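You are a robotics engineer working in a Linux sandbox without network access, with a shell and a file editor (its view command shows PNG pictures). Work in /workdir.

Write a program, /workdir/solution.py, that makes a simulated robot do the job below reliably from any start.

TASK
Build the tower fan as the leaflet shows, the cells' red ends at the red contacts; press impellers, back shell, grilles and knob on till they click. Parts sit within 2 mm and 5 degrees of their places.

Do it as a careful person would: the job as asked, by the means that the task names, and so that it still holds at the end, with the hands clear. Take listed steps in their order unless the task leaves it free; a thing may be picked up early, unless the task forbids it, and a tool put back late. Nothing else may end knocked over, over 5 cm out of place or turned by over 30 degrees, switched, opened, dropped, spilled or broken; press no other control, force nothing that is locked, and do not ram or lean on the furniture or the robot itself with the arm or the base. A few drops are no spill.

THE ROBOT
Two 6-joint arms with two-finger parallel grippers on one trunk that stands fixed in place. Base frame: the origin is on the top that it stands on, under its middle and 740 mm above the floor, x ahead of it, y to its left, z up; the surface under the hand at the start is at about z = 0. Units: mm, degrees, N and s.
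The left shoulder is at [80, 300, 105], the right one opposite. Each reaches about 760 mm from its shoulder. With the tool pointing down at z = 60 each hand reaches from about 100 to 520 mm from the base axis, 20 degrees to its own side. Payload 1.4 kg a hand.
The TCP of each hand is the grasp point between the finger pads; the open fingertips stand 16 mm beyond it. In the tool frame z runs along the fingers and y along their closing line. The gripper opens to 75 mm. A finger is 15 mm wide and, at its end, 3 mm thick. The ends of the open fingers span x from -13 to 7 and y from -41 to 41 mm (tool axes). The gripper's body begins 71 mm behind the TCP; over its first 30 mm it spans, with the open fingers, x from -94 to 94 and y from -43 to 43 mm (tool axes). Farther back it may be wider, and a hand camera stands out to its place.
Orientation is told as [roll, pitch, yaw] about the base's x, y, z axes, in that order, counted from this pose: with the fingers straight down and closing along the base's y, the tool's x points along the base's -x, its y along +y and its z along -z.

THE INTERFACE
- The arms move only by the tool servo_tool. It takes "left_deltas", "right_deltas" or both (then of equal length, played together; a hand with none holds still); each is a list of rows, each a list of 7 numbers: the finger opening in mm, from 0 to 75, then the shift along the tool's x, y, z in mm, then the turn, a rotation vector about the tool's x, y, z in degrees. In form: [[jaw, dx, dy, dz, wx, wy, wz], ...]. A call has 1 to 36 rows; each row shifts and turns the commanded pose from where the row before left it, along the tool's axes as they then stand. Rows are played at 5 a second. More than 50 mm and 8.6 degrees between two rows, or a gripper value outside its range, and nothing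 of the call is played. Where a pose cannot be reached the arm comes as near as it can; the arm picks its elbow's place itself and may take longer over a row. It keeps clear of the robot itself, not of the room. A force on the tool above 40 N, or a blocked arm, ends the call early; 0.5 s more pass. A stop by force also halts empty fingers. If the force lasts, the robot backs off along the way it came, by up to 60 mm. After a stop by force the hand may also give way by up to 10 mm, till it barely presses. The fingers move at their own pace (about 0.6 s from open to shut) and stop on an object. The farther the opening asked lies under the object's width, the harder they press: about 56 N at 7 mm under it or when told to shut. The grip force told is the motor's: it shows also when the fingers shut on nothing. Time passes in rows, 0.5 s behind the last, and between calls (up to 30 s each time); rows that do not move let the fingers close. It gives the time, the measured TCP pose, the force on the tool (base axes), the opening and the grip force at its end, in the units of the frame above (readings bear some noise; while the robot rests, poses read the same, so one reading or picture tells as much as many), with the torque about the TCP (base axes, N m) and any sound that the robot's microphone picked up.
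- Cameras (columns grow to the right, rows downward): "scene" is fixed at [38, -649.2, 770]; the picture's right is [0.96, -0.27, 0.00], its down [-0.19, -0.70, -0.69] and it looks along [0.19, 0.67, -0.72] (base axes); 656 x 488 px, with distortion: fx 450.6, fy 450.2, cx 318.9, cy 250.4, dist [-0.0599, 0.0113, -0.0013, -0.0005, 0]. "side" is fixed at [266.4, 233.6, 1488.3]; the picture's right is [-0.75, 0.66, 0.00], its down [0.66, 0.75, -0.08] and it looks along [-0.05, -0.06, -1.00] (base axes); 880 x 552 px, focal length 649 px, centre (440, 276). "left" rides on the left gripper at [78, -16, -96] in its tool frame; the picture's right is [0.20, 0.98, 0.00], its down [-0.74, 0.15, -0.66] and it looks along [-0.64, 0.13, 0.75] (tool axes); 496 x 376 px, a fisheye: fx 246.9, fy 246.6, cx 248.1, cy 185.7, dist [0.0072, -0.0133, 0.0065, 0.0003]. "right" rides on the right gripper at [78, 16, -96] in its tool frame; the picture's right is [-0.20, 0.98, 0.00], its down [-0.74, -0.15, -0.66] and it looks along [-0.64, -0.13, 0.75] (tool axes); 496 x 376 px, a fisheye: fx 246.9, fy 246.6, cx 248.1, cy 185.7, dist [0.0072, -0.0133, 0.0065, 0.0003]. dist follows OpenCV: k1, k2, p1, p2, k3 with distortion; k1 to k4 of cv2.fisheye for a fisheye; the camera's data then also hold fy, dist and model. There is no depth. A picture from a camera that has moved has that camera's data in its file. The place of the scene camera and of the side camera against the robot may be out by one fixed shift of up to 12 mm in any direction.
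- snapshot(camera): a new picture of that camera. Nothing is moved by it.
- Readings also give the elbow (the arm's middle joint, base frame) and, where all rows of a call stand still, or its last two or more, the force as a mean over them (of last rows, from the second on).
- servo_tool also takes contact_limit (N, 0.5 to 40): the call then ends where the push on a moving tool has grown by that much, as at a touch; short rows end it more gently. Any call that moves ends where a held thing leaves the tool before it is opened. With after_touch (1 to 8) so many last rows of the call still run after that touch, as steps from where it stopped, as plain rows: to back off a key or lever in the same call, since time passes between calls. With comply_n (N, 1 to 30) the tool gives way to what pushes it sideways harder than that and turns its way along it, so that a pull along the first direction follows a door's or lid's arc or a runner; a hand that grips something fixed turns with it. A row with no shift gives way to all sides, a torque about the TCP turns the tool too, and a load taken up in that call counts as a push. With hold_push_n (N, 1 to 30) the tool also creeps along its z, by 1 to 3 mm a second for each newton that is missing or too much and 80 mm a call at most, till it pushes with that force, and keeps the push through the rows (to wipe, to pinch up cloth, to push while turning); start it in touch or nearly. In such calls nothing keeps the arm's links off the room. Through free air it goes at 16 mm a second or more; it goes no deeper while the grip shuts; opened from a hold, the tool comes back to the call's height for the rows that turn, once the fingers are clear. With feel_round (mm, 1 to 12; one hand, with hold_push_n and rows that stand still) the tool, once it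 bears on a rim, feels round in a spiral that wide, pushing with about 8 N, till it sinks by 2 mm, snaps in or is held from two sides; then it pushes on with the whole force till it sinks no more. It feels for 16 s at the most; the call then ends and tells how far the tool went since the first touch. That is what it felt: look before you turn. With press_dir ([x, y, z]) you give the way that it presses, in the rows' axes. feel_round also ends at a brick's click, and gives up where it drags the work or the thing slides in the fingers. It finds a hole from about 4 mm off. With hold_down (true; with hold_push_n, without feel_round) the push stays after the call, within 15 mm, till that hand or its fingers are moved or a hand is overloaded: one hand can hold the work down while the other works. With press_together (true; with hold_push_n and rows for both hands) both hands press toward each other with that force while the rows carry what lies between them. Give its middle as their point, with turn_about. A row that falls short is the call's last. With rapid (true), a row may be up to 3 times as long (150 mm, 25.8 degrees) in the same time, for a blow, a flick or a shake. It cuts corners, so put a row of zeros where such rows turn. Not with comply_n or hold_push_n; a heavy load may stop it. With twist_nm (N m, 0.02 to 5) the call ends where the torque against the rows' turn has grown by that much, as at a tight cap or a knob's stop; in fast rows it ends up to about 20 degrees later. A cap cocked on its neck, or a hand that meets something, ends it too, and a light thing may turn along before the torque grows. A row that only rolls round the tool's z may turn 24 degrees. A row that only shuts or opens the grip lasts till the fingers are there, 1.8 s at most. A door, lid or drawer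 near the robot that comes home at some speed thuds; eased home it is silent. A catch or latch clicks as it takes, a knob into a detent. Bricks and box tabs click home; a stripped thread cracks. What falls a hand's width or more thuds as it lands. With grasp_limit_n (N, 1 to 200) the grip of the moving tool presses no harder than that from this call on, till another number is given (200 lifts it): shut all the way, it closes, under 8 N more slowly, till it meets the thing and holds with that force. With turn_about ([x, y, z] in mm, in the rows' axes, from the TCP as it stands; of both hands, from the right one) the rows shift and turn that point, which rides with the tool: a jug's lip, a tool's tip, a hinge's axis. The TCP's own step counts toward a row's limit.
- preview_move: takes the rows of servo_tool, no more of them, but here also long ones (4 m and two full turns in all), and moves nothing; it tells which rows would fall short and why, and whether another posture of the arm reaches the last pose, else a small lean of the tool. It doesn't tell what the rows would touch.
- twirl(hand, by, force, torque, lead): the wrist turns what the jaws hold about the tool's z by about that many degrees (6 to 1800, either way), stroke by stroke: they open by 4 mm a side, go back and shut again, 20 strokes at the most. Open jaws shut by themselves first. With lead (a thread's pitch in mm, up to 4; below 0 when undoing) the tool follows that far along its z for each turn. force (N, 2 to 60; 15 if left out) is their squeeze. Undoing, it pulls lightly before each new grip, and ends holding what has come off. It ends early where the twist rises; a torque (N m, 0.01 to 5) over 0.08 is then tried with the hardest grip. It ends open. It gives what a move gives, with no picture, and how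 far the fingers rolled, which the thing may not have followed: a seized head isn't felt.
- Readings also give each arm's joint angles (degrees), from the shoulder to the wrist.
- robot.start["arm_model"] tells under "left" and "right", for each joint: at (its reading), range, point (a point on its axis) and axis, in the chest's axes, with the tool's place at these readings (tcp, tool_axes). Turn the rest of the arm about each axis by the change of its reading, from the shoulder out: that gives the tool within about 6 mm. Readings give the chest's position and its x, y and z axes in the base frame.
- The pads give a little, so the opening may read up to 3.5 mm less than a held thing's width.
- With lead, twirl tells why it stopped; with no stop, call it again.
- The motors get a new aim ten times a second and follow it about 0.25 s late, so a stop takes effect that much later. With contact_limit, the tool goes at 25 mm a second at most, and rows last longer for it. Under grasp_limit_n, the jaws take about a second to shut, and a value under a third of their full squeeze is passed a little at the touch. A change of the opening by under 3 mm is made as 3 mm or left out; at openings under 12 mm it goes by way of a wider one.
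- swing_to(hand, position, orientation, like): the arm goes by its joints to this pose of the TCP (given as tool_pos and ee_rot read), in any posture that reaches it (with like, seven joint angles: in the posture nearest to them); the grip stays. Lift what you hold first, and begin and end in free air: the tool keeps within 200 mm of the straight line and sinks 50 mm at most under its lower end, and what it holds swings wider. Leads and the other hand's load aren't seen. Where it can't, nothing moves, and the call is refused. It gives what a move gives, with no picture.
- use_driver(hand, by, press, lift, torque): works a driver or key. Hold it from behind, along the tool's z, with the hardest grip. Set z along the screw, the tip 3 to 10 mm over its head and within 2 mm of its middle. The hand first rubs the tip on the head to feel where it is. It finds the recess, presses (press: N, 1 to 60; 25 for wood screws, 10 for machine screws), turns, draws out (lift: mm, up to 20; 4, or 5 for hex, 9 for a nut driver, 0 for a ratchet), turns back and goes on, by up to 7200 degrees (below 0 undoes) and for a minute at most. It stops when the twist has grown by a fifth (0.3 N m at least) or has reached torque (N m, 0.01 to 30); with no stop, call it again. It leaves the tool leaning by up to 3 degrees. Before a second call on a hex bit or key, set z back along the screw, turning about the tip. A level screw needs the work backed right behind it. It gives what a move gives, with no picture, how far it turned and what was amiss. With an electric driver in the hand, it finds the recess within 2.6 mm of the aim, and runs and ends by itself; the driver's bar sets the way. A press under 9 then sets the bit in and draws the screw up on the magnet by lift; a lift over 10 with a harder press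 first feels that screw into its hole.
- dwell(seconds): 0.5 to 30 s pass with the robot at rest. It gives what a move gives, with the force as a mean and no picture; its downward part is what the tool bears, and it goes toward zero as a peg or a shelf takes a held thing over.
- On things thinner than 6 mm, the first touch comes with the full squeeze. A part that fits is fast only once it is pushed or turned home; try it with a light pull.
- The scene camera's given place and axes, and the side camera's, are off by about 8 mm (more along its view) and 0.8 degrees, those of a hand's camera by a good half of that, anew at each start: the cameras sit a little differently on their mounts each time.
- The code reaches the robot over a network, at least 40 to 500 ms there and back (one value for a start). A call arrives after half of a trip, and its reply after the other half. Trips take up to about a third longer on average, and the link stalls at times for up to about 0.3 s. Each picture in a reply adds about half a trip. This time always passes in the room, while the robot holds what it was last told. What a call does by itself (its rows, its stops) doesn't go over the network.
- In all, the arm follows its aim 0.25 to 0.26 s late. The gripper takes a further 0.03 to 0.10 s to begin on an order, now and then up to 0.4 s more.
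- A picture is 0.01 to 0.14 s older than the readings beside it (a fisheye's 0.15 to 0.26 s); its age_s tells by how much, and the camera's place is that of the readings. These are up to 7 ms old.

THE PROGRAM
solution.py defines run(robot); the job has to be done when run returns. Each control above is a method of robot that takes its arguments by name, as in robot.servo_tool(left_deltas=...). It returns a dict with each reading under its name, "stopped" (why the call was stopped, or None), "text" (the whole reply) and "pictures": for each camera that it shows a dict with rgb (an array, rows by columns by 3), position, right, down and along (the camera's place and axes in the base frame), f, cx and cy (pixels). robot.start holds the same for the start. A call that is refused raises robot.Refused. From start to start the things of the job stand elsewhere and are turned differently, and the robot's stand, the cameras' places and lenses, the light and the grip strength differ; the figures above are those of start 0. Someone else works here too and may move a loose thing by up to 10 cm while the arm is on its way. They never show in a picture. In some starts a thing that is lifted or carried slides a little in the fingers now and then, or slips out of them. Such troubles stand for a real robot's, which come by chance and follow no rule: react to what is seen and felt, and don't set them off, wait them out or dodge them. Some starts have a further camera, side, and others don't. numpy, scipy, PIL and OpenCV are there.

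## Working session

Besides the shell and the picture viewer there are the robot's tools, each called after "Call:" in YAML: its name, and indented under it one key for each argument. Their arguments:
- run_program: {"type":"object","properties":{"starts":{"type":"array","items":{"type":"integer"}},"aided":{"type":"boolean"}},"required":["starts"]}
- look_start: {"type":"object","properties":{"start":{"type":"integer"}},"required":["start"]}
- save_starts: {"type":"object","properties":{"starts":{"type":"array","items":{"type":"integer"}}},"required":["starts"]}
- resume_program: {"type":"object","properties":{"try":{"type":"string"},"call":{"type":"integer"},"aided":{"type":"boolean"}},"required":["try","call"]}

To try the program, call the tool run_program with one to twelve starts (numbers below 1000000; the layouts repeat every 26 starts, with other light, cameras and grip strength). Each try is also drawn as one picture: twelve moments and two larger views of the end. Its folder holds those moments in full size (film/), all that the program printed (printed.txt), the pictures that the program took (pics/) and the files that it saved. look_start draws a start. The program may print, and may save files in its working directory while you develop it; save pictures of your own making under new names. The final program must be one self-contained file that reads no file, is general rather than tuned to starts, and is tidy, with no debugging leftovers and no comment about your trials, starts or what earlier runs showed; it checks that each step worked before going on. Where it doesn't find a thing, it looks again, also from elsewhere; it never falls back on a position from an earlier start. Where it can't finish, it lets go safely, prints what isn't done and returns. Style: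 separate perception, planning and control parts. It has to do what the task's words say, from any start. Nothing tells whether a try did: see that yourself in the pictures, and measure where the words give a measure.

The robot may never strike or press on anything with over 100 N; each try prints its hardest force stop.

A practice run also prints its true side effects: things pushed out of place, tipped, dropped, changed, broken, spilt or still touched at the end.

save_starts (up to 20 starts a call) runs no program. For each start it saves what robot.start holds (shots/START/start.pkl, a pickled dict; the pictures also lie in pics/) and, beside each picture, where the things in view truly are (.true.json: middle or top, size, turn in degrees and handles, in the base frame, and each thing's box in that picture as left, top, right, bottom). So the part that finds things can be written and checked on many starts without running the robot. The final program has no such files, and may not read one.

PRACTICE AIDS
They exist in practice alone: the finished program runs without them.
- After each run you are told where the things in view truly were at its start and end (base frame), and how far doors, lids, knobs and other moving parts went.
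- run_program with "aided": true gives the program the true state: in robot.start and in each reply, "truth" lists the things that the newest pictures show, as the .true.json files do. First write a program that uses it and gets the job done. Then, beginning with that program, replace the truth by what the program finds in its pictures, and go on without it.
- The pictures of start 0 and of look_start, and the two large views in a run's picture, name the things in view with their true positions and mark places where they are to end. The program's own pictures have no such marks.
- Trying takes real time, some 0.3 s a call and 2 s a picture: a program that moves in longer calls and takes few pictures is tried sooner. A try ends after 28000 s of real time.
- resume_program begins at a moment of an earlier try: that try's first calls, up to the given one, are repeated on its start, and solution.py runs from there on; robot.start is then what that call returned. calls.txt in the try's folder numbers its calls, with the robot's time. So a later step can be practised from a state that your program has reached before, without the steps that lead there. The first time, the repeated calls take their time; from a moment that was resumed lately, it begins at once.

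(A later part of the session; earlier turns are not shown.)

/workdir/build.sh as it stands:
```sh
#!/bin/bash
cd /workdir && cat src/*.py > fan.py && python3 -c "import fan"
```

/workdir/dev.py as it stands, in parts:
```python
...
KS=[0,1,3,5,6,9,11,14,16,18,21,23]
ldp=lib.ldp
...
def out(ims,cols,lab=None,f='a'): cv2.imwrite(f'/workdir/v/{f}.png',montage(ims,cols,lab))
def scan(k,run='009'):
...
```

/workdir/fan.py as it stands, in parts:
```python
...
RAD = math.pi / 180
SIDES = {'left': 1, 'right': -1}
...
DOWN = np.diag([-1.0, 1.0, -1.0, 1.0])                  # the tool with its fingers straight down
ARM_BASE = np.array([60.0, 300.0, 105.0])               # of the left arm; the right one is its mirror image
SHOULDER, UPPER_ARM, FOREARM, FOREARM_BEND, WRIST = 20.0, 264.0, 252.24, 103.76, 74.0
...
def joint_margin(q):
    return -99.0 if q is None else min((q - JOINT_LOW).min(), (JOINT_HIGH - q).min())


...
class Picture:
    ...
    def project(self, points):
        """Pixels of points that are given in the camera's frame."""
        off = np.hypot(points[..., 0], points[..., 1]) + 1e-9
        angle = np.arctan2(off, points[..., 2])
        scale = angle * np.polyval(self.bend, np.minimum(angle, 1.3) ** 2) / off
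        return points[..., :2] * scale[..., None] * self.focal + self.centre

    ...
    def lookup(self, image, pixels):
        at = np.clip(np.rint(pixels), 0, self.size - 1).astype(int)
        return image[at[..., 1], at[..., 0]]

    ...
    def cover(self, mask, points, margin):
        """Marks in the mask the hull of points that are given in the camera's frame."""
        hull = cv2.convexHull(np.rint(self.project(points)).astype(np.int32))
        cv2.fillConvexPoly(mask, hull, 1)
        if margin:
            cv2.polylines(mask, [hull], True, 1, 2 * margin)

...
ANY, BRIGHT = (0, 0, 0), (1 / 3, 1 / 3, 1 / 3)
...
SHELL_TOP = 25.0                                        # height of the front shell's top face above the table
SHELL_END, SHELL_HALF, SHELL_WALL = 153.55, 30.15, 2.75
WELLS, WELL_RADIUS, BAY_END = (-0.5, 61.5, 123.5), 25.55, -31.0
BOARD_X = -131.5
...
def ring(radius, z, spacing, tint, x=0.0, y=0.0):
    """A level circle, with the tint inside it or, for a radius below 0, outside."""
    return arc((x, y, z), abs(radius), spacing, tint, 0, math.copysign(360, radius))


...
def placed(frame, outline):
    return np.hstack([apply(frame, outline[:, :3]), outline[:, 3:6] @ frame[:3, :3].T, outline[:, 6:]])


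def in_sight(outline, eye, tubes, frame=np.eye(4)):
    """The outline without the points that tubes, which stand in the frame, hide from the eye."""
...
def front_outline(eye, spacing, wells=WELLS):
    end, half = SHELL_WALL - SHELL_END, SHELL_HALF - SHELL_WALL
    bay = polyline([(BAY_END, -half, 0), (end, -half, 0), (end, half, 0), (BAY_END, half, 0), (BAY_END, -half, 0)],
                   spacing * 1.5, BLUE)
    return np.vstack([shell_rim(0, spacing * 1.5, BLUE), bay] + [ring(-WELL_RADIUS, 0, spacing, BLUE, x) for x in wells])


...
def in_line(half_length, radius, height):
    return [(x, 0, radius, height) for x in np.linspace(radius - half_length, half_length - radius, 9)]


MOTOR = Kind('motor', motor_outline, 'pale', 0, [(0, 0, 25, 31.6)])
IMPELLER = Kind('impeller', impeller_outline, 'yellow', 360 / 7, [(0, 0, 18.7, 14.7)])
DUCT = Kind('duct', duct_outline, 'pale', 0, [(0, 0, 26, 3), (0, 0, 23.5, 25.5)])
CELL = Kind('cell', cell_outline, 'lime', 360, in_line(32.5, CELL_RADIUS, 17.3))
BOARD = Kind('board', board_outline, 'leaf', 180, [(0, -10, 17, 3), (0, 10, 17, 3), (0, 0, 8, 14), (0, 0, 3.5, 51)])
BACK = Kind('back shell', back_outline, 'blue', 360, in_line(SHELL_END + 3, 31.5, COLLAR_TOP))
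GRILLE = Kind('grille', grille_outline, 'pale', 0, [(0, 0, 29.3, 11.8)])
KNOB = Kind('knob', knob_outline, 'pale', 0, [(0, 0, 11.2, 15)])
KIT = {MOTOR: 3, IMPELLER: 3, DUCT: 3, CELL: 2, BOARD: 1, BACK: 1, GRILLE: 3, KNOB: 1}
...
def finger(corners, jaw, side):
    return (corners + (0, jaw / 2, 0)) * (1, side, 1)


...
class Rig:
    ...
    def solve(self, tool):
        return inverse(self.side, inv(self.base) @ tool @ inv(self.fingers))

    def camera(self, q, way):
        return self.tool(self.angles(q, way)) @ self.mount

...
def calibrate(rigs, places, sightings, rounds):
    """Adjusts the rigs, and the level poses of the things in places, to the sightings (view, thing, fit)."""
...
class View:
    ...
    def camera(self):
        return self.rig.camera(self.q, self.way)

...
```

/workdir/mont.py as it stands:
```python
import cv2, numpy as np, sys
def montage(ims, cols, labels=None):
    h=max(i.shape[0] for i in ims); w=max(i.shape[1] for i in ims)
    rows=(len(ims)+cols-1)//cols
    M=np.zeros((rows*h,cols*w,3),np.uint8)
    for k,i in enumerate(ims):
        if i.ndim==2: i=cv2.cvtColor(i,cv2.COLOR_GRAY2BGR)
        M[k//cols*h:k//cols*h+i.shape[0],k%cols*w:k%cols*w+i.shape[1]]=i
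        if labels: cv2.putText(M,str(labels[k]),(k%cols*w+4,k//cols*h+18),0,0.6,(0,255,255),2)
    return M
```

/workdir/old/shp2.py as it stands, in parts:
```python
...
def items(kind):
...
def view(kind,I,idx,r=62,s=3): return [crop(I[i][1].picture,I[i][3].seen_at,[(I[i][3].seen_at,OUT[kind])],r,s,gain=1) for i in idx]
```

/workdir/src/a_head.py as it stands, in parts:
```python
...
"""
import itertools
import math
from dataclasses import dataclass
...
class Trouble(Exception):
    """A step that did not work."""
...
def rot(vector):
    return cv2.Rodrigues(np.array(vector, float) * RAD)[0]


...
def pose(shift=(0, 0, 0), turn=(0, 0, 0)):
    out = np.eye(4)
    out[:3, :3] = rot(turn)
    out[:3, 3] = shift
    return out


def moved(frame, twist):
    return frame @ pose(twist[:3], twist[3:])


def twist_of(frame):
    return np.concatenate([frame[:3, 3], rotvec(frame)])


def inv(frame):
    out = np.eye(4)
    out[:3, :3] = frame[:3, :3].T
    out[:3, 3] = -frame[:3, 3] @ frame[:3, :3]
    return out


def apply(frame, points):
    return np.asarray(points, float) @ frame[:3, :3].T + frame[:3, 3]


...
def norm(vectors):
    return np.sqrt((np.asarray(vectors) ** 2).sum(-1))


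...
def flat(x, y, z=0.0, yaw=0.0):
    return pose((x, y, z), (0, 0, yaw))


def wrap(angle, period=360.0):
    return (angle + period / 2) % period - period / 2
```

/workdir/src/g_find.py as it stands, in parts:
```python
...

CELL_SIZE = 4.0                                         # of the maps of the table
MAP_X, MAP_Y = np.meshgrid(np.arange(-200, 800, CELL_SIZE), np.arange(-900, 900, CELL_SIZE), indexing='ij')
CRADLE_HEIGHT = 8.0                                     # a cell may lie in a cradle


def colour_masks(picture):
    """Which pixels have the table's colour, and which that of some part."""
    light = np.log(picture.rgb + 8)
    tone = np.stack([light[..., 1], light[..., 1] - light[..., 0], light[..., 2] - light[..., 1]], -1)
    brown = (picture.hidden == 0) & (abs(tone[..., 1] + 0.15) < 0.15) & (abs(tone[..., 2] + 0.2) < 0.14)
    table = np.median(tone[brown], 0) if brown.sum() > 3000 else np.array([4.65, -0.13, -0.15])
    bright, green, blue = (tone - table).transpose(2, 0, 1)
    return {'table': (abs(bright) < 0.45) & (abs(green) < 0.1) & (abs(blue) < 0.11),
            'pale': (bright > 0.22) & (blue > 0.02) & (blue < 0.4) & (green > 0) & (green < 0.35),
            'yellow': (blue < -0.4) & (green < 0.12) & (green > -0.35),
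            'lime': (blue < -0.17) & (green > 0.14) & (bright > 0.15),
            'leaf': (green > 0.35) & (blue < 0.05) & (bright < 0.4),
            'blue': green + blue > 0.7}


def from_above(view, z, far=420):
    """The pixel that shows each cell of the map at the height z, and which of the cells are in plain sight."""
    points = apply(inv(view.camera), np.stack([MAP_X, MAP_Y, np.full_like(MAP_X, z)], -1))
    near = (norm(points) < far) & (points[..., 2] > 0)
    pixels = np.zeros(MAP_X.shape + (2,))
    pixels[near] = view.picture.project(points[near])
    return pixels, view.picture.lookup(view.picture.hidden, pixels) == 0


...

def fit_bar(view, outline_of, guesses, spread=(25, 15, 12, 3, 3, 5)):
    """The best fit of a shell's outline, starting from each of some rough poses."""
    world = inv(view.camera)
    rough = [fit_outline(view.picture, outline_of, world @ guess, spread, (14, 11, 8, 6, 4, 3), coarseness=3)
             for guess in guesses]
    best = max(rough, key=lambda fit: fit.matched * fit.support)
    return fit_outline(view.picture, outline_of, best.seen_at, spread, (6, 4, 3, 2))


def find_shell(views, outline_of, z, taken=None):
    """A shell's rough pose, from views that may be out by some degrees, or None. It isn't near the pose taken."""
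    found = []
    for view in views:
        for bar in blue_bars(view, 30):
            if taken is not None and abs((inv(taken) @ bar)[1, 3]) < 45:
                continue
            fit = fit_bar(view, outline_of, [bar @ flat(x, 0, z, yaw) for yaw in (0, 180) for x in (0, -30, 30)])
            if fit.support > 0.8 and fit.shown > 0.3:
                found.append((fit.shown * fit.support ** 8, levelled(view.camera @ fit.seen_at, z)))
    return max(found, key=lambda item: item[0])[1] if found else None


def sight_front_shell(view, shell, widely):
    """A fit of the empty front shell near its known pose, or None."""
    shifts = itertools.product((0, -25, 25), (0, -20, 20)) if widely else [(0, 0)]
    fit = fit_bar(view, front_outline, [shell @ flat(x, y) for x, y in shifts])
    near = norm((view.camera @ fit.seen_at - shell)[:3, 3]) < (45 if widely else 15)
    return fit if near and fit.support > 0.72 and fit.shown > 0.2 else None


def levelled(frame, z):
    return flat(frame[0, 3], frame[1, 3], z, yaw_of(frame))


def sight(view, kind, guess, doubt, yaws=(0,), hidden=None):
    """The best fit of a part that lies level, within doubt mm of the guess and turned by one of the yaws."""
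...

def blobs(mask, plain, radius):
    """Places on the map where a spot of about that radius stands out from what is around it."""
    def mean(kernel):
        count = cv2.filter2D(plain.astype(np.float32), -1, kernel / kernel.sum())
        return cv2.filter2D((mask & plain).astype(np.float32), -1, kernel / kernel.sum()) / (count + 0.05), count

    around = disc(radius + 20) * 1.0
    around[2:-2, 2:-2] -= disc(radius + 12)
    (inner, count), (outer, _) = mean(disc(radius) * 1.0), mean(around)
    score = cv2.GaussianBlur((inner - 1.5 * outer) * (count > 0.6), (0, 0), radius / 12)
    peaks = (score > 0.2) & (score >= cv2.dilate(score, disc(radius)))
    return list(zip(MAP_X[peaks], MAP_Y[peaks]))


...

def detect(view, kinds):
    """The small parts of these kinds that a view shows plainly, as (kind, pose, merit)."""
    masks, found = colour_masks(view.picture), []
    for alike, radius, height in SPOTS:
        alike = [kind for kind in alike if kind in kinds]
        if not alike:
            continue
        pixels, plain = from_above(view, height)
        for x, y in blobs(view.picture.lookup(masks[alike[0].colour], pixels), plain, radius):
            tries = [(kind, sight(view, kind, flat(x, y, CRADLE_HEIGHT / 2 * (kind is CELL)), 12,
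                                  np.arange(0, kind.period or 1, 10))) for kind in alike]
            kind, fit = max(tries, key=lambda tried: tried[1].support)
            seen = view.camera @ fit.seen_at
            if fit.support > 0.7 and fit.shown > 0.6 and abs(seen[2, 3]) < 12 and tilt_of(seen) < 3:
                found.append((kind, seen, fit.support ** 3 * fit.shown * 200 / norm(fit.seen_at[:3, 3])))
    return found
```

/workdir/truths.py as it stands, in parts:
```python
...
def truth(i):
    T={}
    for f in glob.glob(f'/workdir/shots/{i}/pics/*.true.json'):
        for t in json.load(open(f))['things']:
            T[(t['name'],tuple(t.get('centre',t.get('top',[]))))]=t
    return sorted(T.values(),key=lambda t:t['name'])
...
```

View /workdir/v/a.png

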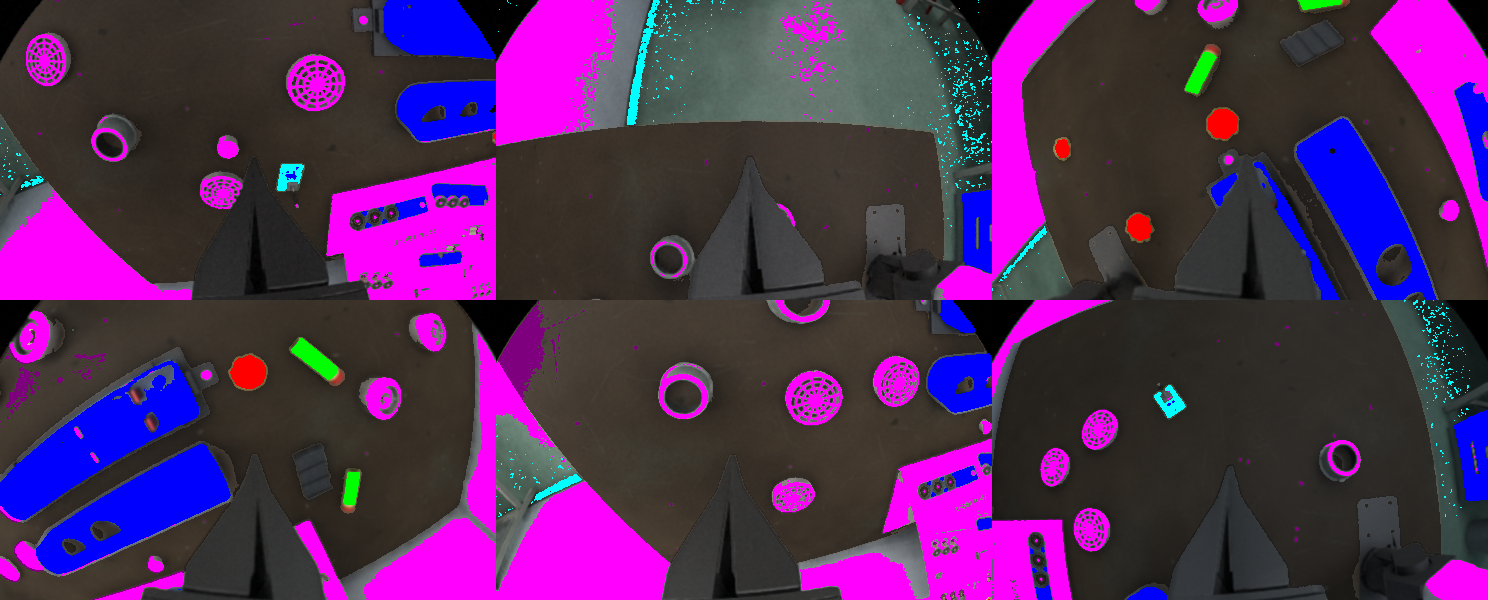

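```bash
cd /workdir; export OMP_NUM_THREADS=1; python3 - <<'E'
s=open('src/g_find.py').read()
s=s.replace('''CELL_SIZE = 4.0                                         # of the maps of the table
MAP_X, MAP_Y = np.meshgrid(np.arange(-200, 800, CELL_SIZE), np.arange(-900, 900, CELL_SIZE), indexing='ij')
''','')
s=s.replace("def colour_masks(picture):","@functools.lru_cache(64)\ndef colour_masks(picture):")
s=s.replace("np.median(tone[brown], 0)","np.median(tone[brown][::7], 0)")
a=s.index("def from_above"); b=s.index("def fit_bar")
s=s[:a]+'''def from_above(view, colour, places):
    """Which of the places show the colour, and which are in plain sight."""
    points = apply(inv(view.camera), places)
    pixels = view.picture.project(points)
    plain = (view.picture.lookup(view.picture.hidden, pixels) == 0) & (points[..., 2] > 0)
    return view.picture.lookup(colour_masks(view.picture)[colour], pixels) & plain, plain


def grid(centre, half, cell, z):
    steps = cell * np.arange(-round(half / cell), round(half / cell) + 1)
    return np.stack(np.broadcast_arrays(centre[0] + steps[:, None], centre[1] + steps, z), -1)


def spread_over(values, kernel):
    return cv2.filter2D(values.astype(np.float32), -1, kernel.astype(np.float32), borderType=cv2.BORDER_CONSTANT)


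def blue_bars(view):
    """Rough poses of the blue bars of a shell's size in a view, the likeliest first."""
    places, patch = grid(view.camera[:2, 3], 450, 6, 30), grid((0, 0), SHELL_END + 30, 6, 0)
    blue, plain = from_above(view, 'blue', places)
    if blue.sum() < 70:
        return []
    yaws, scores = np.arange(0, 180, 6), []
    for yaw in yaws:
        along, across, _ = abs(patch @ rot((0, 0, yaw))).transpose(2, 0, 1)
        inside, around = (along < SHELL_END) & (across < SHELL_HALF), (along < SHELL_END + 25) & (across < 50)
        scores.append(spread_over(blue, 2.7 * inside - around) - spread_over(plain, 0.7 * inside))
    best, which = np.max(scores, 0), np.argmax(scores, 0)
    bars = []
    while len(bars) < 2 and best.max() > 60:
        at = np.unravel_index(best.argmax(), best.shape)
        bars.append(flat(*places[at][:2], 0, yaws[which[at]]))
        local = apply(inv(bars[-1]), places)
        best[(abs(local[..., 0]) < 2 * SHELL_END) & (abs(local[..., 1]) < 55)] = 0
    return bars


'''+s[b:]
s=s.replace('''    for view in views:
        for bar in blue_bars(view, 30):''','''    for view in sorted(views, key=lambda view: -colour_masks(view.picture)['blue'].sum()):
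        for bar in blue_bars(view):''')
s=s.replace('''seen_at, z)))
    return max(found''','''seen_at, z)))
                if fit.support > 0.92 and fit.shown > 0.5:
                    return found[-1][1]
    return max(found''')
a=s.index("def blobs"); b=s.index("def detect")
s=s[:a]+'''def blobs(view, colour, inner, outer, z):
    """Places where a ring or spot of the colour, with these radii and at that height, stands out."""
    places = grid(view.camera[:2, 3], 340, 3.5, z)
    coloured, plain = from_above(view, colour, places)
    radius = norm(grid((0, 0), outer + 20, 3.5, 0))

    def share(kernel):
        seen = spread_over(plain, kernel / kernel.sum())
        return spread_over(coloured, kernel / kernel.sum()) / (seen + 0.05), seen

    (within, seen), (around, _) = share((radius >= inner) & (radius <= outer)), share(abs(radius - outer - 16) < 4)
    score = cv2.GaussianBlur((within - 1.2 * around) * (seen > 0.6), (0, 0), 0.7)
    return places[(score > 0.17) & (score >= cv2.dilate(score, (radius < outer + 6).astype(np.uint8))), :2]


# Kinds that look alike from afar, and the inner radius, outer radius and height of the spot that they make.
SPOTS = [((MOTOR, DUCT, GRILLE), 14, 25, 22), ((KNOB,), 0, 12, 12), ((IMPELLER,), 0, 16, 7), ((CELL,), 0, 16, 12),
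         ((BOARD,), 0, 20, 1)]


'''+s[b:]
a=s.index("    masks, found = colour"); b=s.index("            tries = [")
s=s[:a]+'''    found = []
    for alike, *spot in SPOTS:
        if not set(alike) & set(kinds):
            continue
        for x, y in blobs(view, alike[0].colour, *spot):
'''+s[b:]
s=s.replace("            if fit.support > 0.7 and fit.shown > 0.6 and abs","            if kind in kinds and fit.support > 0.7 and fit.shown > 0.6 and abs")
open('src/g_find.py','w').write(s)
s=open('src/a_head.py').read()
s=s.replace("import itertools\n","import functools\nimport itertools\n")
open('src/a_head.py','w').write(s)
E
./build.sh; cat > t.py <<'E'
from dev import *
cv2.setNumThreads(0)
for k in map(int,sys.argv[1:]):
    t0=time.time(); rigs,V,truth=scan(k); ta=time.time(); sh=find_shell(V,front_outline,SHELL_TOP); places={'shell':sh}; tb_=time.time()
    for wide in (1,0):
        S=[(v,'shell',f) for v in V for f in [sight_front_shell(v,places['shell'],wide)] if f]; calibrate(rigs.values(),places,S,5)
    t1=time.time(); b=find_shell(V,back_outline,0,places['shell']); t2=time.time()
    tb=truth[12]; D=[(i,*d) for i,v in enumerate(V) for d in detect(v,KIT)]; t3=time.time()
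    hit={}; bad=[]
    for i,kind,T,m in D:
        c=[(norm(T[:2,3]-t['centre'][:2]),j) for j,t in enumerate(truth) if kind.name in t['name']]; e,j=min(c)
        if e<30: hit.setdefault(j,[]).append(e)
        elif kind is not GRILLE: bad.append((i,kind.name,T[:2,3].round().tolist(),float(round(m,2))))
    print(k,len(S),'t %.1f %.1f %.1f %.1f %.1f'%(ta-t0,tb_-ta,t1-tb_,t2-t1,t3-t2),''.join(str(len(hit.get(j,[]))) for j in range(16) if j!=12),'miss',[(t['name'][-6:],t['centre'][:2]) for j,t in enumerate(truth) if j not in hit and j!=12],'bad',bad,flush=True)
E
(python3 t.py 0 1 3 5 6 9 > o1.txt &  python3 t.py 11 14 16 18 21 23 > o2.txt; wait); cat o1.txt o2.txt
```

```text
0 6 t 1.3 0.8 2.0 0.4 14.8 222344545543444 miss [] bad [(11, 'knob', [462.0, -246.0], 0.23)]
1 4 t 1.2 0.6 1.8 0.3 15.4 124014444135433 miss [('r duct', [2.0, -127.0])] bad [(5, 'knob', [593.0, -118.0], 0.21), (9, 'knob', [389.0, -415.0], 0.21)]
3 6 t 1.3 0.7 2.2 0.5 14.9 033125445344441 miss [(' motor', [48.0, 150.0])] bad [(0, 'knob', [186.0, 312.0], 0.16)]
5 6 t 1.1 0.6 2.0 0.4 15.1 434242544442025 miss [('d knob', [118.0, -190.0])] bad [(9, 'knob', [421.0, -322.0], 0.21)]
6 4 t 1.1 0.7 2.4 0.5 18.1 433223423221354 miss [] bad [(2, 'duct', [455.0, 225.0], 0.15), (2, 'impeller', [13.0, 146.0], 0.16), (5, 'knob', [437.0, -521.0], 0.15), (5, 'knob', [522.0, -475.0], 0.16), (5, 'knob', [523.0, -476.0], 0.16), (5, 'knob', [525.0, -479.0], 0.18)]
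9 6 t 1.5 1.0 2.4 0.5 18.0 432434445233422 miss [] bad []
11 4 t 1.2 0.8 1.9 0.4 12.8 131330323227134 miss [('r duct', [244.0, -710.0])] bad [(0, 'cell', [512.0, 105.0], 0.28)]
14 6 t 1.1 1.1 2.1 0.4 15.1 353344445233522 miss [] bad [(1, 'knob', [124.0, 26.0], 0.2), (1, 'knob', [277.0, -113.0], 0.24)]
16 4 t 1.3 1.3 1.9 0.5 16.6 230613332401452 miss [(' motor', [-33.0, 486.0]), ('peller', [-68.0, 402.0])] bad []
18 5 t 1.4 1.4 2.4 0.5 11.2 142212425331245 miss [] bad []
21 5 t 1.1 0.8 2.3 0.4 18.7 210203432531543 miss [(' motor', [146.0, 245.0]), (' motor', [305.0, 677.0])] bad [(6, 'knob', [497.0, -152.0], 0.16), (6, 'knob', [506.0, -149.0], 0.16)]
23 5 t 1.5 1.3 2.6 1.0 17.6 145514344445425 miss [] bad [(5, 'knob', [543.0, -441.0], 0.15)]
```

```bash
cd /workdir; export OMP_NUM_THREADS=1; python3 - <<'E'
s=open('src/g_find.py').read()
s=s.replace('''    coloured, plain = from_above(view, colour, places)
    radius = norm(grid((0, 0), outer + 20, 3.5, 0))

    def share(kernel):
        seen = spread_over(plain, kernel / kernel.sum())
        return spread_over(coloured, kernel / kernel.sum()) / (seen + 0.05), seen

    (within, seen), (around, _) = share((radius >= inner) & (radius <= outer)), share(abs(radius - outer - 16) < 4)
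    score = cv2.GaussianBlur((within - 1.2 * around) * (seen > 0.6), (0, 0), 0.7)
    return places[(score > 0.17) & (score >= cv2.dilate(score, (radius < outer + 6).astype(np.uint8))), :2]
''','''    (coloured, plain), (table, _) = from_above(view, colour, places), from_above(view, 'table', places)
    radius = norm(grid((0, 0), outer + 30, 3.5, 0))
    within, around, beyond = (radius >= inner) & (radius <= outer), abs(radius - outer - 14) < 4, radius > outer + 16

    def share(mask, kernel):
        return spread_over(mask, kernel) / (spread_over(plain, kernel) + 0.05 * kernel.sum())

    likely = (spread_over(plain, within) > 0.6 * within.sum()) & (share(table, beyond) > 0.15)
    score = cv2.GaussianBlur((share(coloured, within) - 1.2 * share(coloured, around)) * likely, (0, 0), 0.7)
    return places[(score > least) & (score >= cv2.dilate(score, (radius < outer + 6).astype(np.uint8))), :2]
''').replace("def blobs(view, colour, inner, outer, z):","def blobs(view, colour, inner, outer, z, least):")
s=s.replace('''and the inner radius, outer radius and height of the spot that they make.
SPOTS = [((MOTOR, DUCT, GRILLE), 14, 25, 22), ((KNOB,), 0, 12, 12), ((IMPELLER,), 0, 16, 7), ((CELL,), 0, 16, 12),
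         ((BOARD,), 0, 20, 1)]''','''and the inner radius, outer radius, height and least contrast of their spot.
SPOTS = [((MOTOR, DUCT, GRILLE), 14, 25, 22, 0.17), ((KNOB,), 0, 11, 12, 0.5), ((IMPELLER,), 0, 16, 7, 0.35),
         ((CELL,), 0, 16, 12, 0.25), ((BOARD,), 0, 20, 1, 0.2)]''')
open('src/g_find.py','w').write(s)
E
cat > src/h_world.py <<'E'
# ===================================================== perception: the model of the room

MAP_CELL = 8.0
MAP = np.stack(np.broadcast_arrays(np.arange(-300, 900, MAP_CELL)[:, None], np.arange(-960, 960, MAP_CELL), 0.0), -1)
FIXTURES = [(0, 0, 52, 75), (0, 0, 30, 900)]            # the mast's foot and pole, as upright cylinders
FIXTURES += [(ARM_BASE[0], side * ARM_BASE[1], 48, 150) for side in SIDES.values()]


@dataclass(eq=False)
class Part:
    """A part, with its pose on the table or, once it is built in, in the front shell's frame."""
    kind: Kind
    pose: np.ndarray
    merit: float = 1.0


def bodies_at(cylinders, frame):
    """Upright cylinders (x, y, radius, top) moved to a level frame."""
    return [(*apply(frame, (x, y, 0))[:2], radius, top + frame[2, 3]) for x, y, radius, top in cylinders]


def overlap(first, second):
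    a, b = (np.array(bodies_at(part.kind.bodies, part.pose)) for part in (first, second))
    return (a[:, None, 2] + b[:, 2] - norm(a[:, None, :2] - b[:, :2])).max()


def map_index(points):
    at = np.clip(np.rint((np.asarray(points)[..., :2] - MAP[0, 0, :2]) / MAP_CELL), 0, np.array(MAP.shape[:2]) - 1)
    return at[..., 0].astype(int), at[..., 1].astype(int)


def distance_from(mask):
    return MAP_CELL * cv2.distanceTransform((~mask).astype(np.uint8), cv2.DIST_L2, 5)


class World:
    """What is known of the table and the things on it."""

    def __init__(self):
        self.shell = None
        self.loose, self.built = [], []
        self.views = []
        self.table = np.zeros(MAP.shape[:2], bool)
        self.headroom = np.full(MAP.shape[:2], 999.0)

    def draw_map(self):
        """Maps the bare table, and the distance to the tall pale things: the leaflet and the walls."""
        table, pale = np.zeros((2, *MAP.shape[:2]))
        for view in self.views:
            weight = np.minimum(1, 300 / norm(MAP - view.camera[:3, 3])) ** 3
            table += weight * from_above(view, 'table', MAP)[0]
            pale += weight * from_above(view, 'pale', MAP)[0]
        self.table = table > 0.5 * pale + 0.05
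        square = np.ones((11, 11), np.uint8)
        tall = cv2.morphologyEx(((pale > 0.03) & ~self.table).astype(np.uint8), cv2.MORPH_CLOSE, square[:5, :5])
        self.headroom = distance_from(cv2.morphologyEx(tall, cv2.MORPH_OPEN, square) > 0)

    def note(self, kind, seen, merit):
        """Takes in that a part was seen at a pose, and gives the part."""
        for part in self.loose:
            if part.kind is kind and norm((part.pose - seen)[:2, 3]) < 17:
                if merit > part.merit / 2:
                    part.pose = levelled(seen, lying_height(kind, seen))
                part.merit += merit
                return part
        self.loose.append(Part(kind, levelled(seen, lying_height(kind, seen)), merit))
        return self.loose[-1]

    def weed_out(self):
        """Forgets parts that lie where another one, a shell or a tall thing is."""
        kept = [Part(BACK, self.shell)]
        for part in sorted(self.loose, key=lambda part: -part.merit * (0.3 if part.kind is KNOB else 1)):
            if self.headroom[map_index(part.pose[:3, 3])] > 0 and all(overlap(part, other) < 12 for other in kept):
                kept.append(part)
        self.loose = kept[1:]

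    def of_kind(self, kind):
        return [part for part in self.loose if part.kind is kind]

    def missing(self):
        return [kind for kind, count in KIT.items() if sum(p.kind is kind for p in self.loose + self.built) < count]

    def obstacles(self, without=None):
        """All low things and the robot's fixed parts, as upright cylinders."""
        rows = FIXTURES + bodies_at(in_line(SHELL_END + 3, 32, 0), self.shell)
        for part in self.built:
            rows += bodies_at(part.kind.bodies, self.shell @ part.pose)
        for part in self.loose:
            rows += bodies_at(part.kind.bodies, part.pose) if part is not without else []
        return np.array(rows)


def lying_height(kind, seen):
    return CRADLE_HEIGHT if kind is CELL and seen[2, 3] > CRADLE_HEIGHT / 2 else 0.0


def sight_part(view, part, doubt):
    """A fit of a loose part near its known pose, or None if it isn't plainly seen there."""
    middle = apply(inv(view.camera), part.pose[:3, 3])
    if part.kind is not BACK and view.picture.lookup(view.picture.hidden, view.picture.project(middle)):
        return None
    fit = sight(view, part.kind, part.pose, doubt, (0, -17, 17) if part.kind is IMPELLER else (0,))
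    return fit if fit.support > 0.72 and fit.shown > (0.25 if part.kind is BACK else 0.6) else None


def calibrate_on_parts(world, rigs, sightings):
    """Refines the rigs, the shell's pose and the parts' poses together; sightings are those of the shell."""
    marks = [part for part in world.loose if part.kind is not CELL]
    sightings = sightings + [(view, part, fit) for view in world.views for part in marks
                             if norm(part.pose[:3, 3] - view.camera[:3, 3]) < 340
                             for fit in [sight_part(view, part, 8)] if fit]
    places = {'shell': world.shell, **{part: part.pose for part in marks}}
    calibrate(rigs, places, sightings, 5)
    world.shell = places['shell']
    for part in marks:
        part.pose = places[part]


def assembly_outline(built):
    """The outline function of the front shell with the parts that are built into it."""
    def free_of(kind):
        return [x for x in WELLS if not any(p.kind is kind and abs(p.pose[0, 3] - x) < 20 for p in built)]

    def own(part, outline_of, eye, spacing):
        return placed(part.pose, outline_of(apply(inv(part.pose), eye), spacing))

    def outline(eye, spacing):
        back = [part for part in built if part.kind is BACK]
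        if back:
            shown = [part for part in built if part.kind is GRILLE]
            rows = [own(back[0], functools.partial(back_outline, collars=free_of(GRILLE)), eye, spacing)]
        else:
            shown = [part for part in built if part.kind in (DUCT, BOARD)
                     or part.kind is MOTOR and any(abs(part.pose[0, 3] - x) < 20 for x in free_of(DUCT))]
            rows = [front_outline(eye, spacing, free_of(MOTOR))]
        rows = np.vstack(rows + [own(part, part.kind.outline, eye, spacing) for part in shown])
        rows = rows[rows[:, 2] > -4]
        for part in built:
            if not back or part.kind is GRILLE:
                for x, y, radius, top in part.kind.bodies:
                    rows = in_sight(rows, eye, [(-1, radius - 0.3, 0.5, top - 0.8)], part.pose @ flat(x, y))
        return rows

    return outline


def hiding(picture, kind, seen_at):
    """What the hand and a held part cover in a picture."""
    hidden = picture.hidden.copy()
    rims = [ring(radius, z, 4, ANY, x, y)[:, :3] for x, y, radius, top in kind.bodies for z in (0, top)]
    for piece in np.array_split(np.arange(len(rims)), 1 + 4 * (kind is BACK)):
        picture.cover(hidden, apply(seen_at, np.vstack(rims[max(0, piece[0] - 2):piece[-1] + 1])), 3)
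    return hidden


E
cat > src/k_plan.py <<'E'
# ============================================================== planning: motions

def between(start, end, step=5.0):
    count = max(1, math.ceil(abs(end - start).max() / step))
    return [start + (end - start) * part / count for part in range(1, count + 1)]


def raised(tool, height):
    return pose((0, 0, height)) @ tool


def foot_of(rig):
    return ARM_BASE[:2] * (1, rig.side)


def leaning(rig, tool, lean):
    """The pose with the fingers leaning away from the arm's base."""
    away = tool[:2, 3] - foot_of(rig)
    out = tool.copy()
    out[:3, :3] = rot(np.array([away[1], -away[0], 0]) / norm(away) * lean) @ tool[:3, :3]
    return out


def reach(rig, tool, margin=3.0):
    """Link angles for a pose of the tool, or None if they come too near the joints' ends."""
    angles = rig.solve(tool)
    return angles if angles is not None and joint_margin(angles - rig.offset) >= margin else None


def stance(rig, tool, margin=3.0):
    """Link angles that bring the TCP to its place, with the tool leaning outward no more than it must."""
    for lean in range(0, 66, 2):
        angles = reach(rig, leaning(rig, tool, lean), margin)
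        if angles is not None:
            return angles
    return None


def straight(rig, start, end, step):
    """Link angles along a straight way between two poses of the tool."""
    twist = twist_of(inv(start) @ end)
    count = max(1, math.ceil(norm(twist[:3]) / step))
    path = [stance(rig, moved(start, twist * part / count), 1.5) for part in range(1, count + 1)]
    if any(angles is None for angles in path):
        raise Trouble('a straight move is out of reach')
    return path


def lifted(rig, angles, height):
    """The angles with the shoulder turned back till the TCP is at least so high."""
    angles = angles.copy()
    for _ in range(3):
        tool = rig.tool(angles)
        if tool[2, 3] > height - 1:
            break
        angles[1] -= (height - tool[2, 3]) / max(norm(tool[:2, 3] - foot_of(rig)) - SHOULDER, 150) / RAD
    return angles


def finger_points(jaw):
    """Points on the fingers' surfaces, in the tool's frame."""
    front = np.array([[5, 2, 17], [7, 4.3, 0], [7, 6.5, -14], [7, 15, -35], [7, 23, -55]])
    back = np.array([[-8, 1, 16], [-20, 1, 0], [-32, 1, -14], [-49, 2, -35], [-66, 2, -55]])
    corners = np.vstack([front, back, (front + back) / 2, front * (1, 0, 1)])
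    return np.vstack([finger(corners, jaw, side) for side in (-1, 1)])


def hand_points(side, jaw):
    """Points on the whole hand: fingers, plate, camera and wrist."""
    plate = [(x, y, -71) for x in (-94, -45, 8) for y in (-50, 0, 50)]
    camera = [(78 + x, y - 16 * side, -78) for x, y in ((22, -20), (22, 20), (-20, -22), (-20, 22))]
    wrist = [(x - 44, y, -190) for x, y in ((-45, 0), (45, 0), (0, -45), (0, 45))]
    return np.vstack([finger_points(jaw), plate, camera, wrist])


def load_points(kind, held):
    """Points round the underside of a held part, in the tool's frame."""
    return apply(held, np.vstack([ring(radius, 0, 1.05 * radius, ANY, x, y)[:, :3] for x, y, radius, _ in kind.bodies]))


def clearance(world, obstacles, points):
    """How far the nearest of the points stays from anything; below 0 if it is inside."""
    points = points.reshape(-1, 3)
    aside = norm(points[:, None, :2] - obstacles[:, :2]) - obstacles[:, 2]
    return min(np.maximum(aside, points[:, 2:] - obstacles[:, 3]).min(), world.headroom[map_index(points)].min() - 8)


FOLDED = np.array([-12.0, 112, 80])                     # shoulder, elbow and wrist with the hand drawn in


def route(world, rig, start, goal, points):
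    """A path of link angles from start to goal that keeps the points, in the tool's frame, clear of things."""
    obstacles = world.obstacles()

    def room(path):
        return min(clearance(world, obstacles, apply(rig.tool(angles), points)) for angles in path)

    def drawn_in(angles, share):
        return np.concatenate([angles[:1], angles[1:4] + share * (FOLDED - angles[1:4]), angles[4:]])

    enough, best = min(16, room([start]) - 1, room([goal]) - 1), (-np.inf, None)
    for share, height in itertools.product((0, 0.4, 0.8), (0, 95, 125, 160)):
        corners = [lifted(rig, drawn_in(angles, share), height) for angles in (start, goal)]
        path = [lifted(rig, angles, height) for angles in between(*corners, 6)]
        if share or height:
            path = between(start, corners[0]) + path + between(corners[1], goal, 4)
        best = max(best, (room(path), path), key=lambda found: found[0])
        if best[0] >= enough:
            break
    return best[1]


E
cat > src/l_grasp.py <<'E'
# ======================================================= planning: grasps and seats

@dataclass(frozen=True)
class Handling:
    """How a kind of part is held and built in."""
    height: float                                       # of the TCP over the part's underside
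    width: float                                        # between the pads
    across: tuple                                       # the hand's yaws against the part; none if any will do
    seat: float                                         # height of its underside in the front shell's frame
    entry: float                                        # how far over its seat it first meets something
    press: float                                        # force that makes it click; 0 if it lies loose


HANDLING = {
    MOTOR: Handling(35.5, 50, (), -16.5, 16.5, 0),
    IMPELLER: Handling(21, 36, (), 13, 9, 25),
    DUCT: Handling(26, 48, (), 11, 17, 0),
    CELL: Handling(21, 17.3, (0, 180), -5.3, 13.3, 0),
    BOARD: Handling(22, 13.5, (0, 90, 180, 270), -3, 13, 0),
    BACK: Handling(32, 60.5, (0, 180), 0, 49, 30),
    GRILLE: Handling(19.5, 58, (), 37.4, 5, 25),
    KNOB: Handling(20.5, 22, (), 39, 9, 25),
}
SEATS = {MOTOR: [(x, 0) for x in WELLS], IMPELLER: [(x, 0) for x in WELLS], DUCT: [(x, 0) for x in WELLS],
         CELL: [(-73.5, -15.5), (-73.5, 15.5)], BOARD: [(BOARD_X, 0)], BACK: [(0, 0)],
         GRILLE: [(x, 0) for x in WELLS], KNOB: [(BOARD_X, 0)]}
HOVER = 55.0                                            # the hand looks at a part from this far over its grasp


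def opening(kind):
    return min(75.0, HANDLING[kind].width + 22)


def grasp_pose(kind, frame, yaw):
    """The upright tool on a part that lies at a level frame, at a yaw against it."""
    return frame @ flat(0, 0, HANDLING[kind].height, yaw) @ DOWN @ pose((1.5, 0, 0))


def yaws_for(kind):
    return HANDLING[kind].across or range(0, 360, 15)


def ease_of_grasp(world, rig, part, tool):
    """How well an arm can grasp a part on the table at a pose of the tool; None if it can't."""
    angles, above = reach(rig, tool), stance(rig, raised(tool, HOVER))
    if angles is None or above is None:
        return None
    points = hand_points(rig.side, opening(part.kind))
    room = clearance(world, world.obstacles(part), apply(tool, points))
    room = min(room, clearance(world, world.obstacles(part), apply(rig.tool(above), points)))
    return min(room, 20) + 0.3 * min(joint_margin(angles - rig.offset), 12) - 0.02 * abs(angles[5])


def ease_of_seating(world, rig, kind, seat, yaw):
    """How well an arm can build in a part, with the hand at a yaw against the seat; None if it can't."""
    tool = grasp_pose(kind, world.shell @ seat, yaw)
    ends = [reach(rig, raised(tool, height)) for height in (0, HANDLING[kind].entry + 8)]
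    if any(angles is None for angles in ends):
        return None
    off_line = abs(wrap(yaw, 180))
    if kind is GRILLE and off_line > 30:
        return None
    room = clearance(world, np.array(FIXTURES), apply(tool, hand_points(rig.side, HANDLING[kind].width)))
    margin = min(joint_margin(angles - rig.offset) for angles in ends)
    return min(room, 20) + 0.6 * min(margin, 12) - 0.06 * off_line - 0.01 * norm(tool[:2, 3] - foot_of(rig))


def best_of(options):
    """The option (ease, ...) with the greatest ease, or None."""
    return max((option for option in options if option[0] is not None), key=lambda option: option[0], default=None)


def plan_direct(world, rig, part, seat):
    """The best way for one arm to take a part and build it in: (ease, yaw at the part, yaw at the seat), or None."""
    takes = [(ease_of_grasp(world, rig, part, grasp_pose(part.kind, part.pose, yaw)), yaw) for yaw in yaws_for(part.kind)]
    puts = [(ease_of_seating(world, rig, part.kind, seat, yaw), yaw) for yaw in yaws_for(part.kind)]
    period = part.kind.period if HANDLING[part.kind].across else 15
    return best_of((take + put, first, second) for take, first in takes for put, second in puts
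                   if take is not None and put is not None and wrap(first - second, period) == 0)


E
./build.sh; cat > t.py <<'E'
from dev import *
cv2.setNumThreads(0)
ims=[]
for k in map(int,sys.argv[2:]):
    t0=time.time(); rigs,V,truth=scan(k); W=World(); W.views=V; places={'shell':find_shell(V,front_outline,SHELL_TOP)}
    for wide in (1,0):
        S=[(v,'shell',f) for v in V for f in [sight_front_shell(v,places['shell'],wide)] if f]; calibrate(rigs.values(),places,S,5)
    W.shell=places['shell']; W.note(BACK,find_shell(V,back_outline,0,W.shell),9); t1=time.time()
    for v in V:
        for d in detect(v,KIT): W.note(*d)
    t2=time.time(); W.draw_map(); W.weed_out(); calibrate_on_parts(W,rigs.values(),S); W.draw_map(); t3=time.time()
    E=[];bad=[]
    for p in W.loose:
        e=min(norm(p.pose[:2,3]-t['centre'][:2]) for t in truth if p.kind.name in t['name'])
        if e<15: E.append(e)
        else: bad.append((p.kind.name,p.pose[:2,3].round().tolist(),float(round(p.merit,2))))
    print(k,'t %.1f %.1f %.1f'%(t1-t0,t2-t1,t3-t2),len(E),np.percentile(E,[50,100]),[k.name for k in W.missing()],bad,flush=True)
    im=np.zeros(MAP.shape,np.uint8); im[W.table]=(40,70,110); im[W.headroom==0]=255; im=cv2.resize(im,None,fx=2,fy=2,interpolation=0)
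    for x,y,r,_ in W.obstacles(): cv2.circle(im,(int((y+960)/4),int((x+300)/4)),int(r/4),(0,255,0),1)
    ims.append(im[::-1,::-1].copy())
pickle.dump(ims,open(sys.argv[1],'wb'))
E
(python3 t.py i1.pkl 0 1 3 5 6 9 > o1.txt &  python3 t.py i2.pkl 11 14 16 18 21 23 > o2.txt; wait); cat o1.txt o2.txt; python3 -c "
from dev import *
out(ldp('i1.pkl')+ldp('i2.pkl'),3,KS)"
```

```text
0 t 4.9 11.5 1.9 16 [1.78 2.97] [] [('grille', [463.0, -246.0], 2.69)]
1 t 4.3 11.6 1.5 15 [1.15 4.93] ['duct'] [('grille', [387.0, -422.0], 1.71)]
3 t 3.9 10.5 1.2 15 [0.78 4.39] ['motor'] [('grille', [531.0, -226.0], 1.92)]
5 t 4.2 11.3 1.6 15 [0.91 1.49] ['knob'] [('grille', [419.0, -316.0], 2.5)]
6 t 4.6 10.9 1.0 14 [ 3.28 13.59] [] [('grille', [440.0, -525.0], 1.64), ('cell', [545.0, 87.0], 0.71), ('impeller', [27.0, 167.0], 0.2)]
9 t 4.4 12.1 1.1 16 [1.55 3.73] [] [('grille', [181.0, -41.0], 0.65)]
11 t 4.5 9.7 1.2 14 [ 1.44 11.01] ['duct'] [('grille', [95.0, -463.0], 0.91), ('cell', [512.0, 88.0], 0.76)]
14 t 5.0 11.5 1.2 16 [1.03 3.47] [] [('grille', [453.0, -416.0], 1.7)]
16 t 4.4 11.3 1.2 14 [1.62 3.72] ['motor', 'impeller'] [('grille', [137.0, -159.0], 0.44)]
18 t 5.7 9.1 1.3 16 [ 2.45 12.23] [] [('grille', [490.0, -150.0], 2.06)]
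21 t 4.5 11.9 1.6 13 [2.23 4.64] ['motor'] [('grille', [372.0, -107.0], 1.66), ('board', [185.0, -73.0], 0.38)]
23 t 4.8 11.8 1.3 16 [1.08 7.16] [] [('grille', [304.0, -591.0], 1.04)]
```

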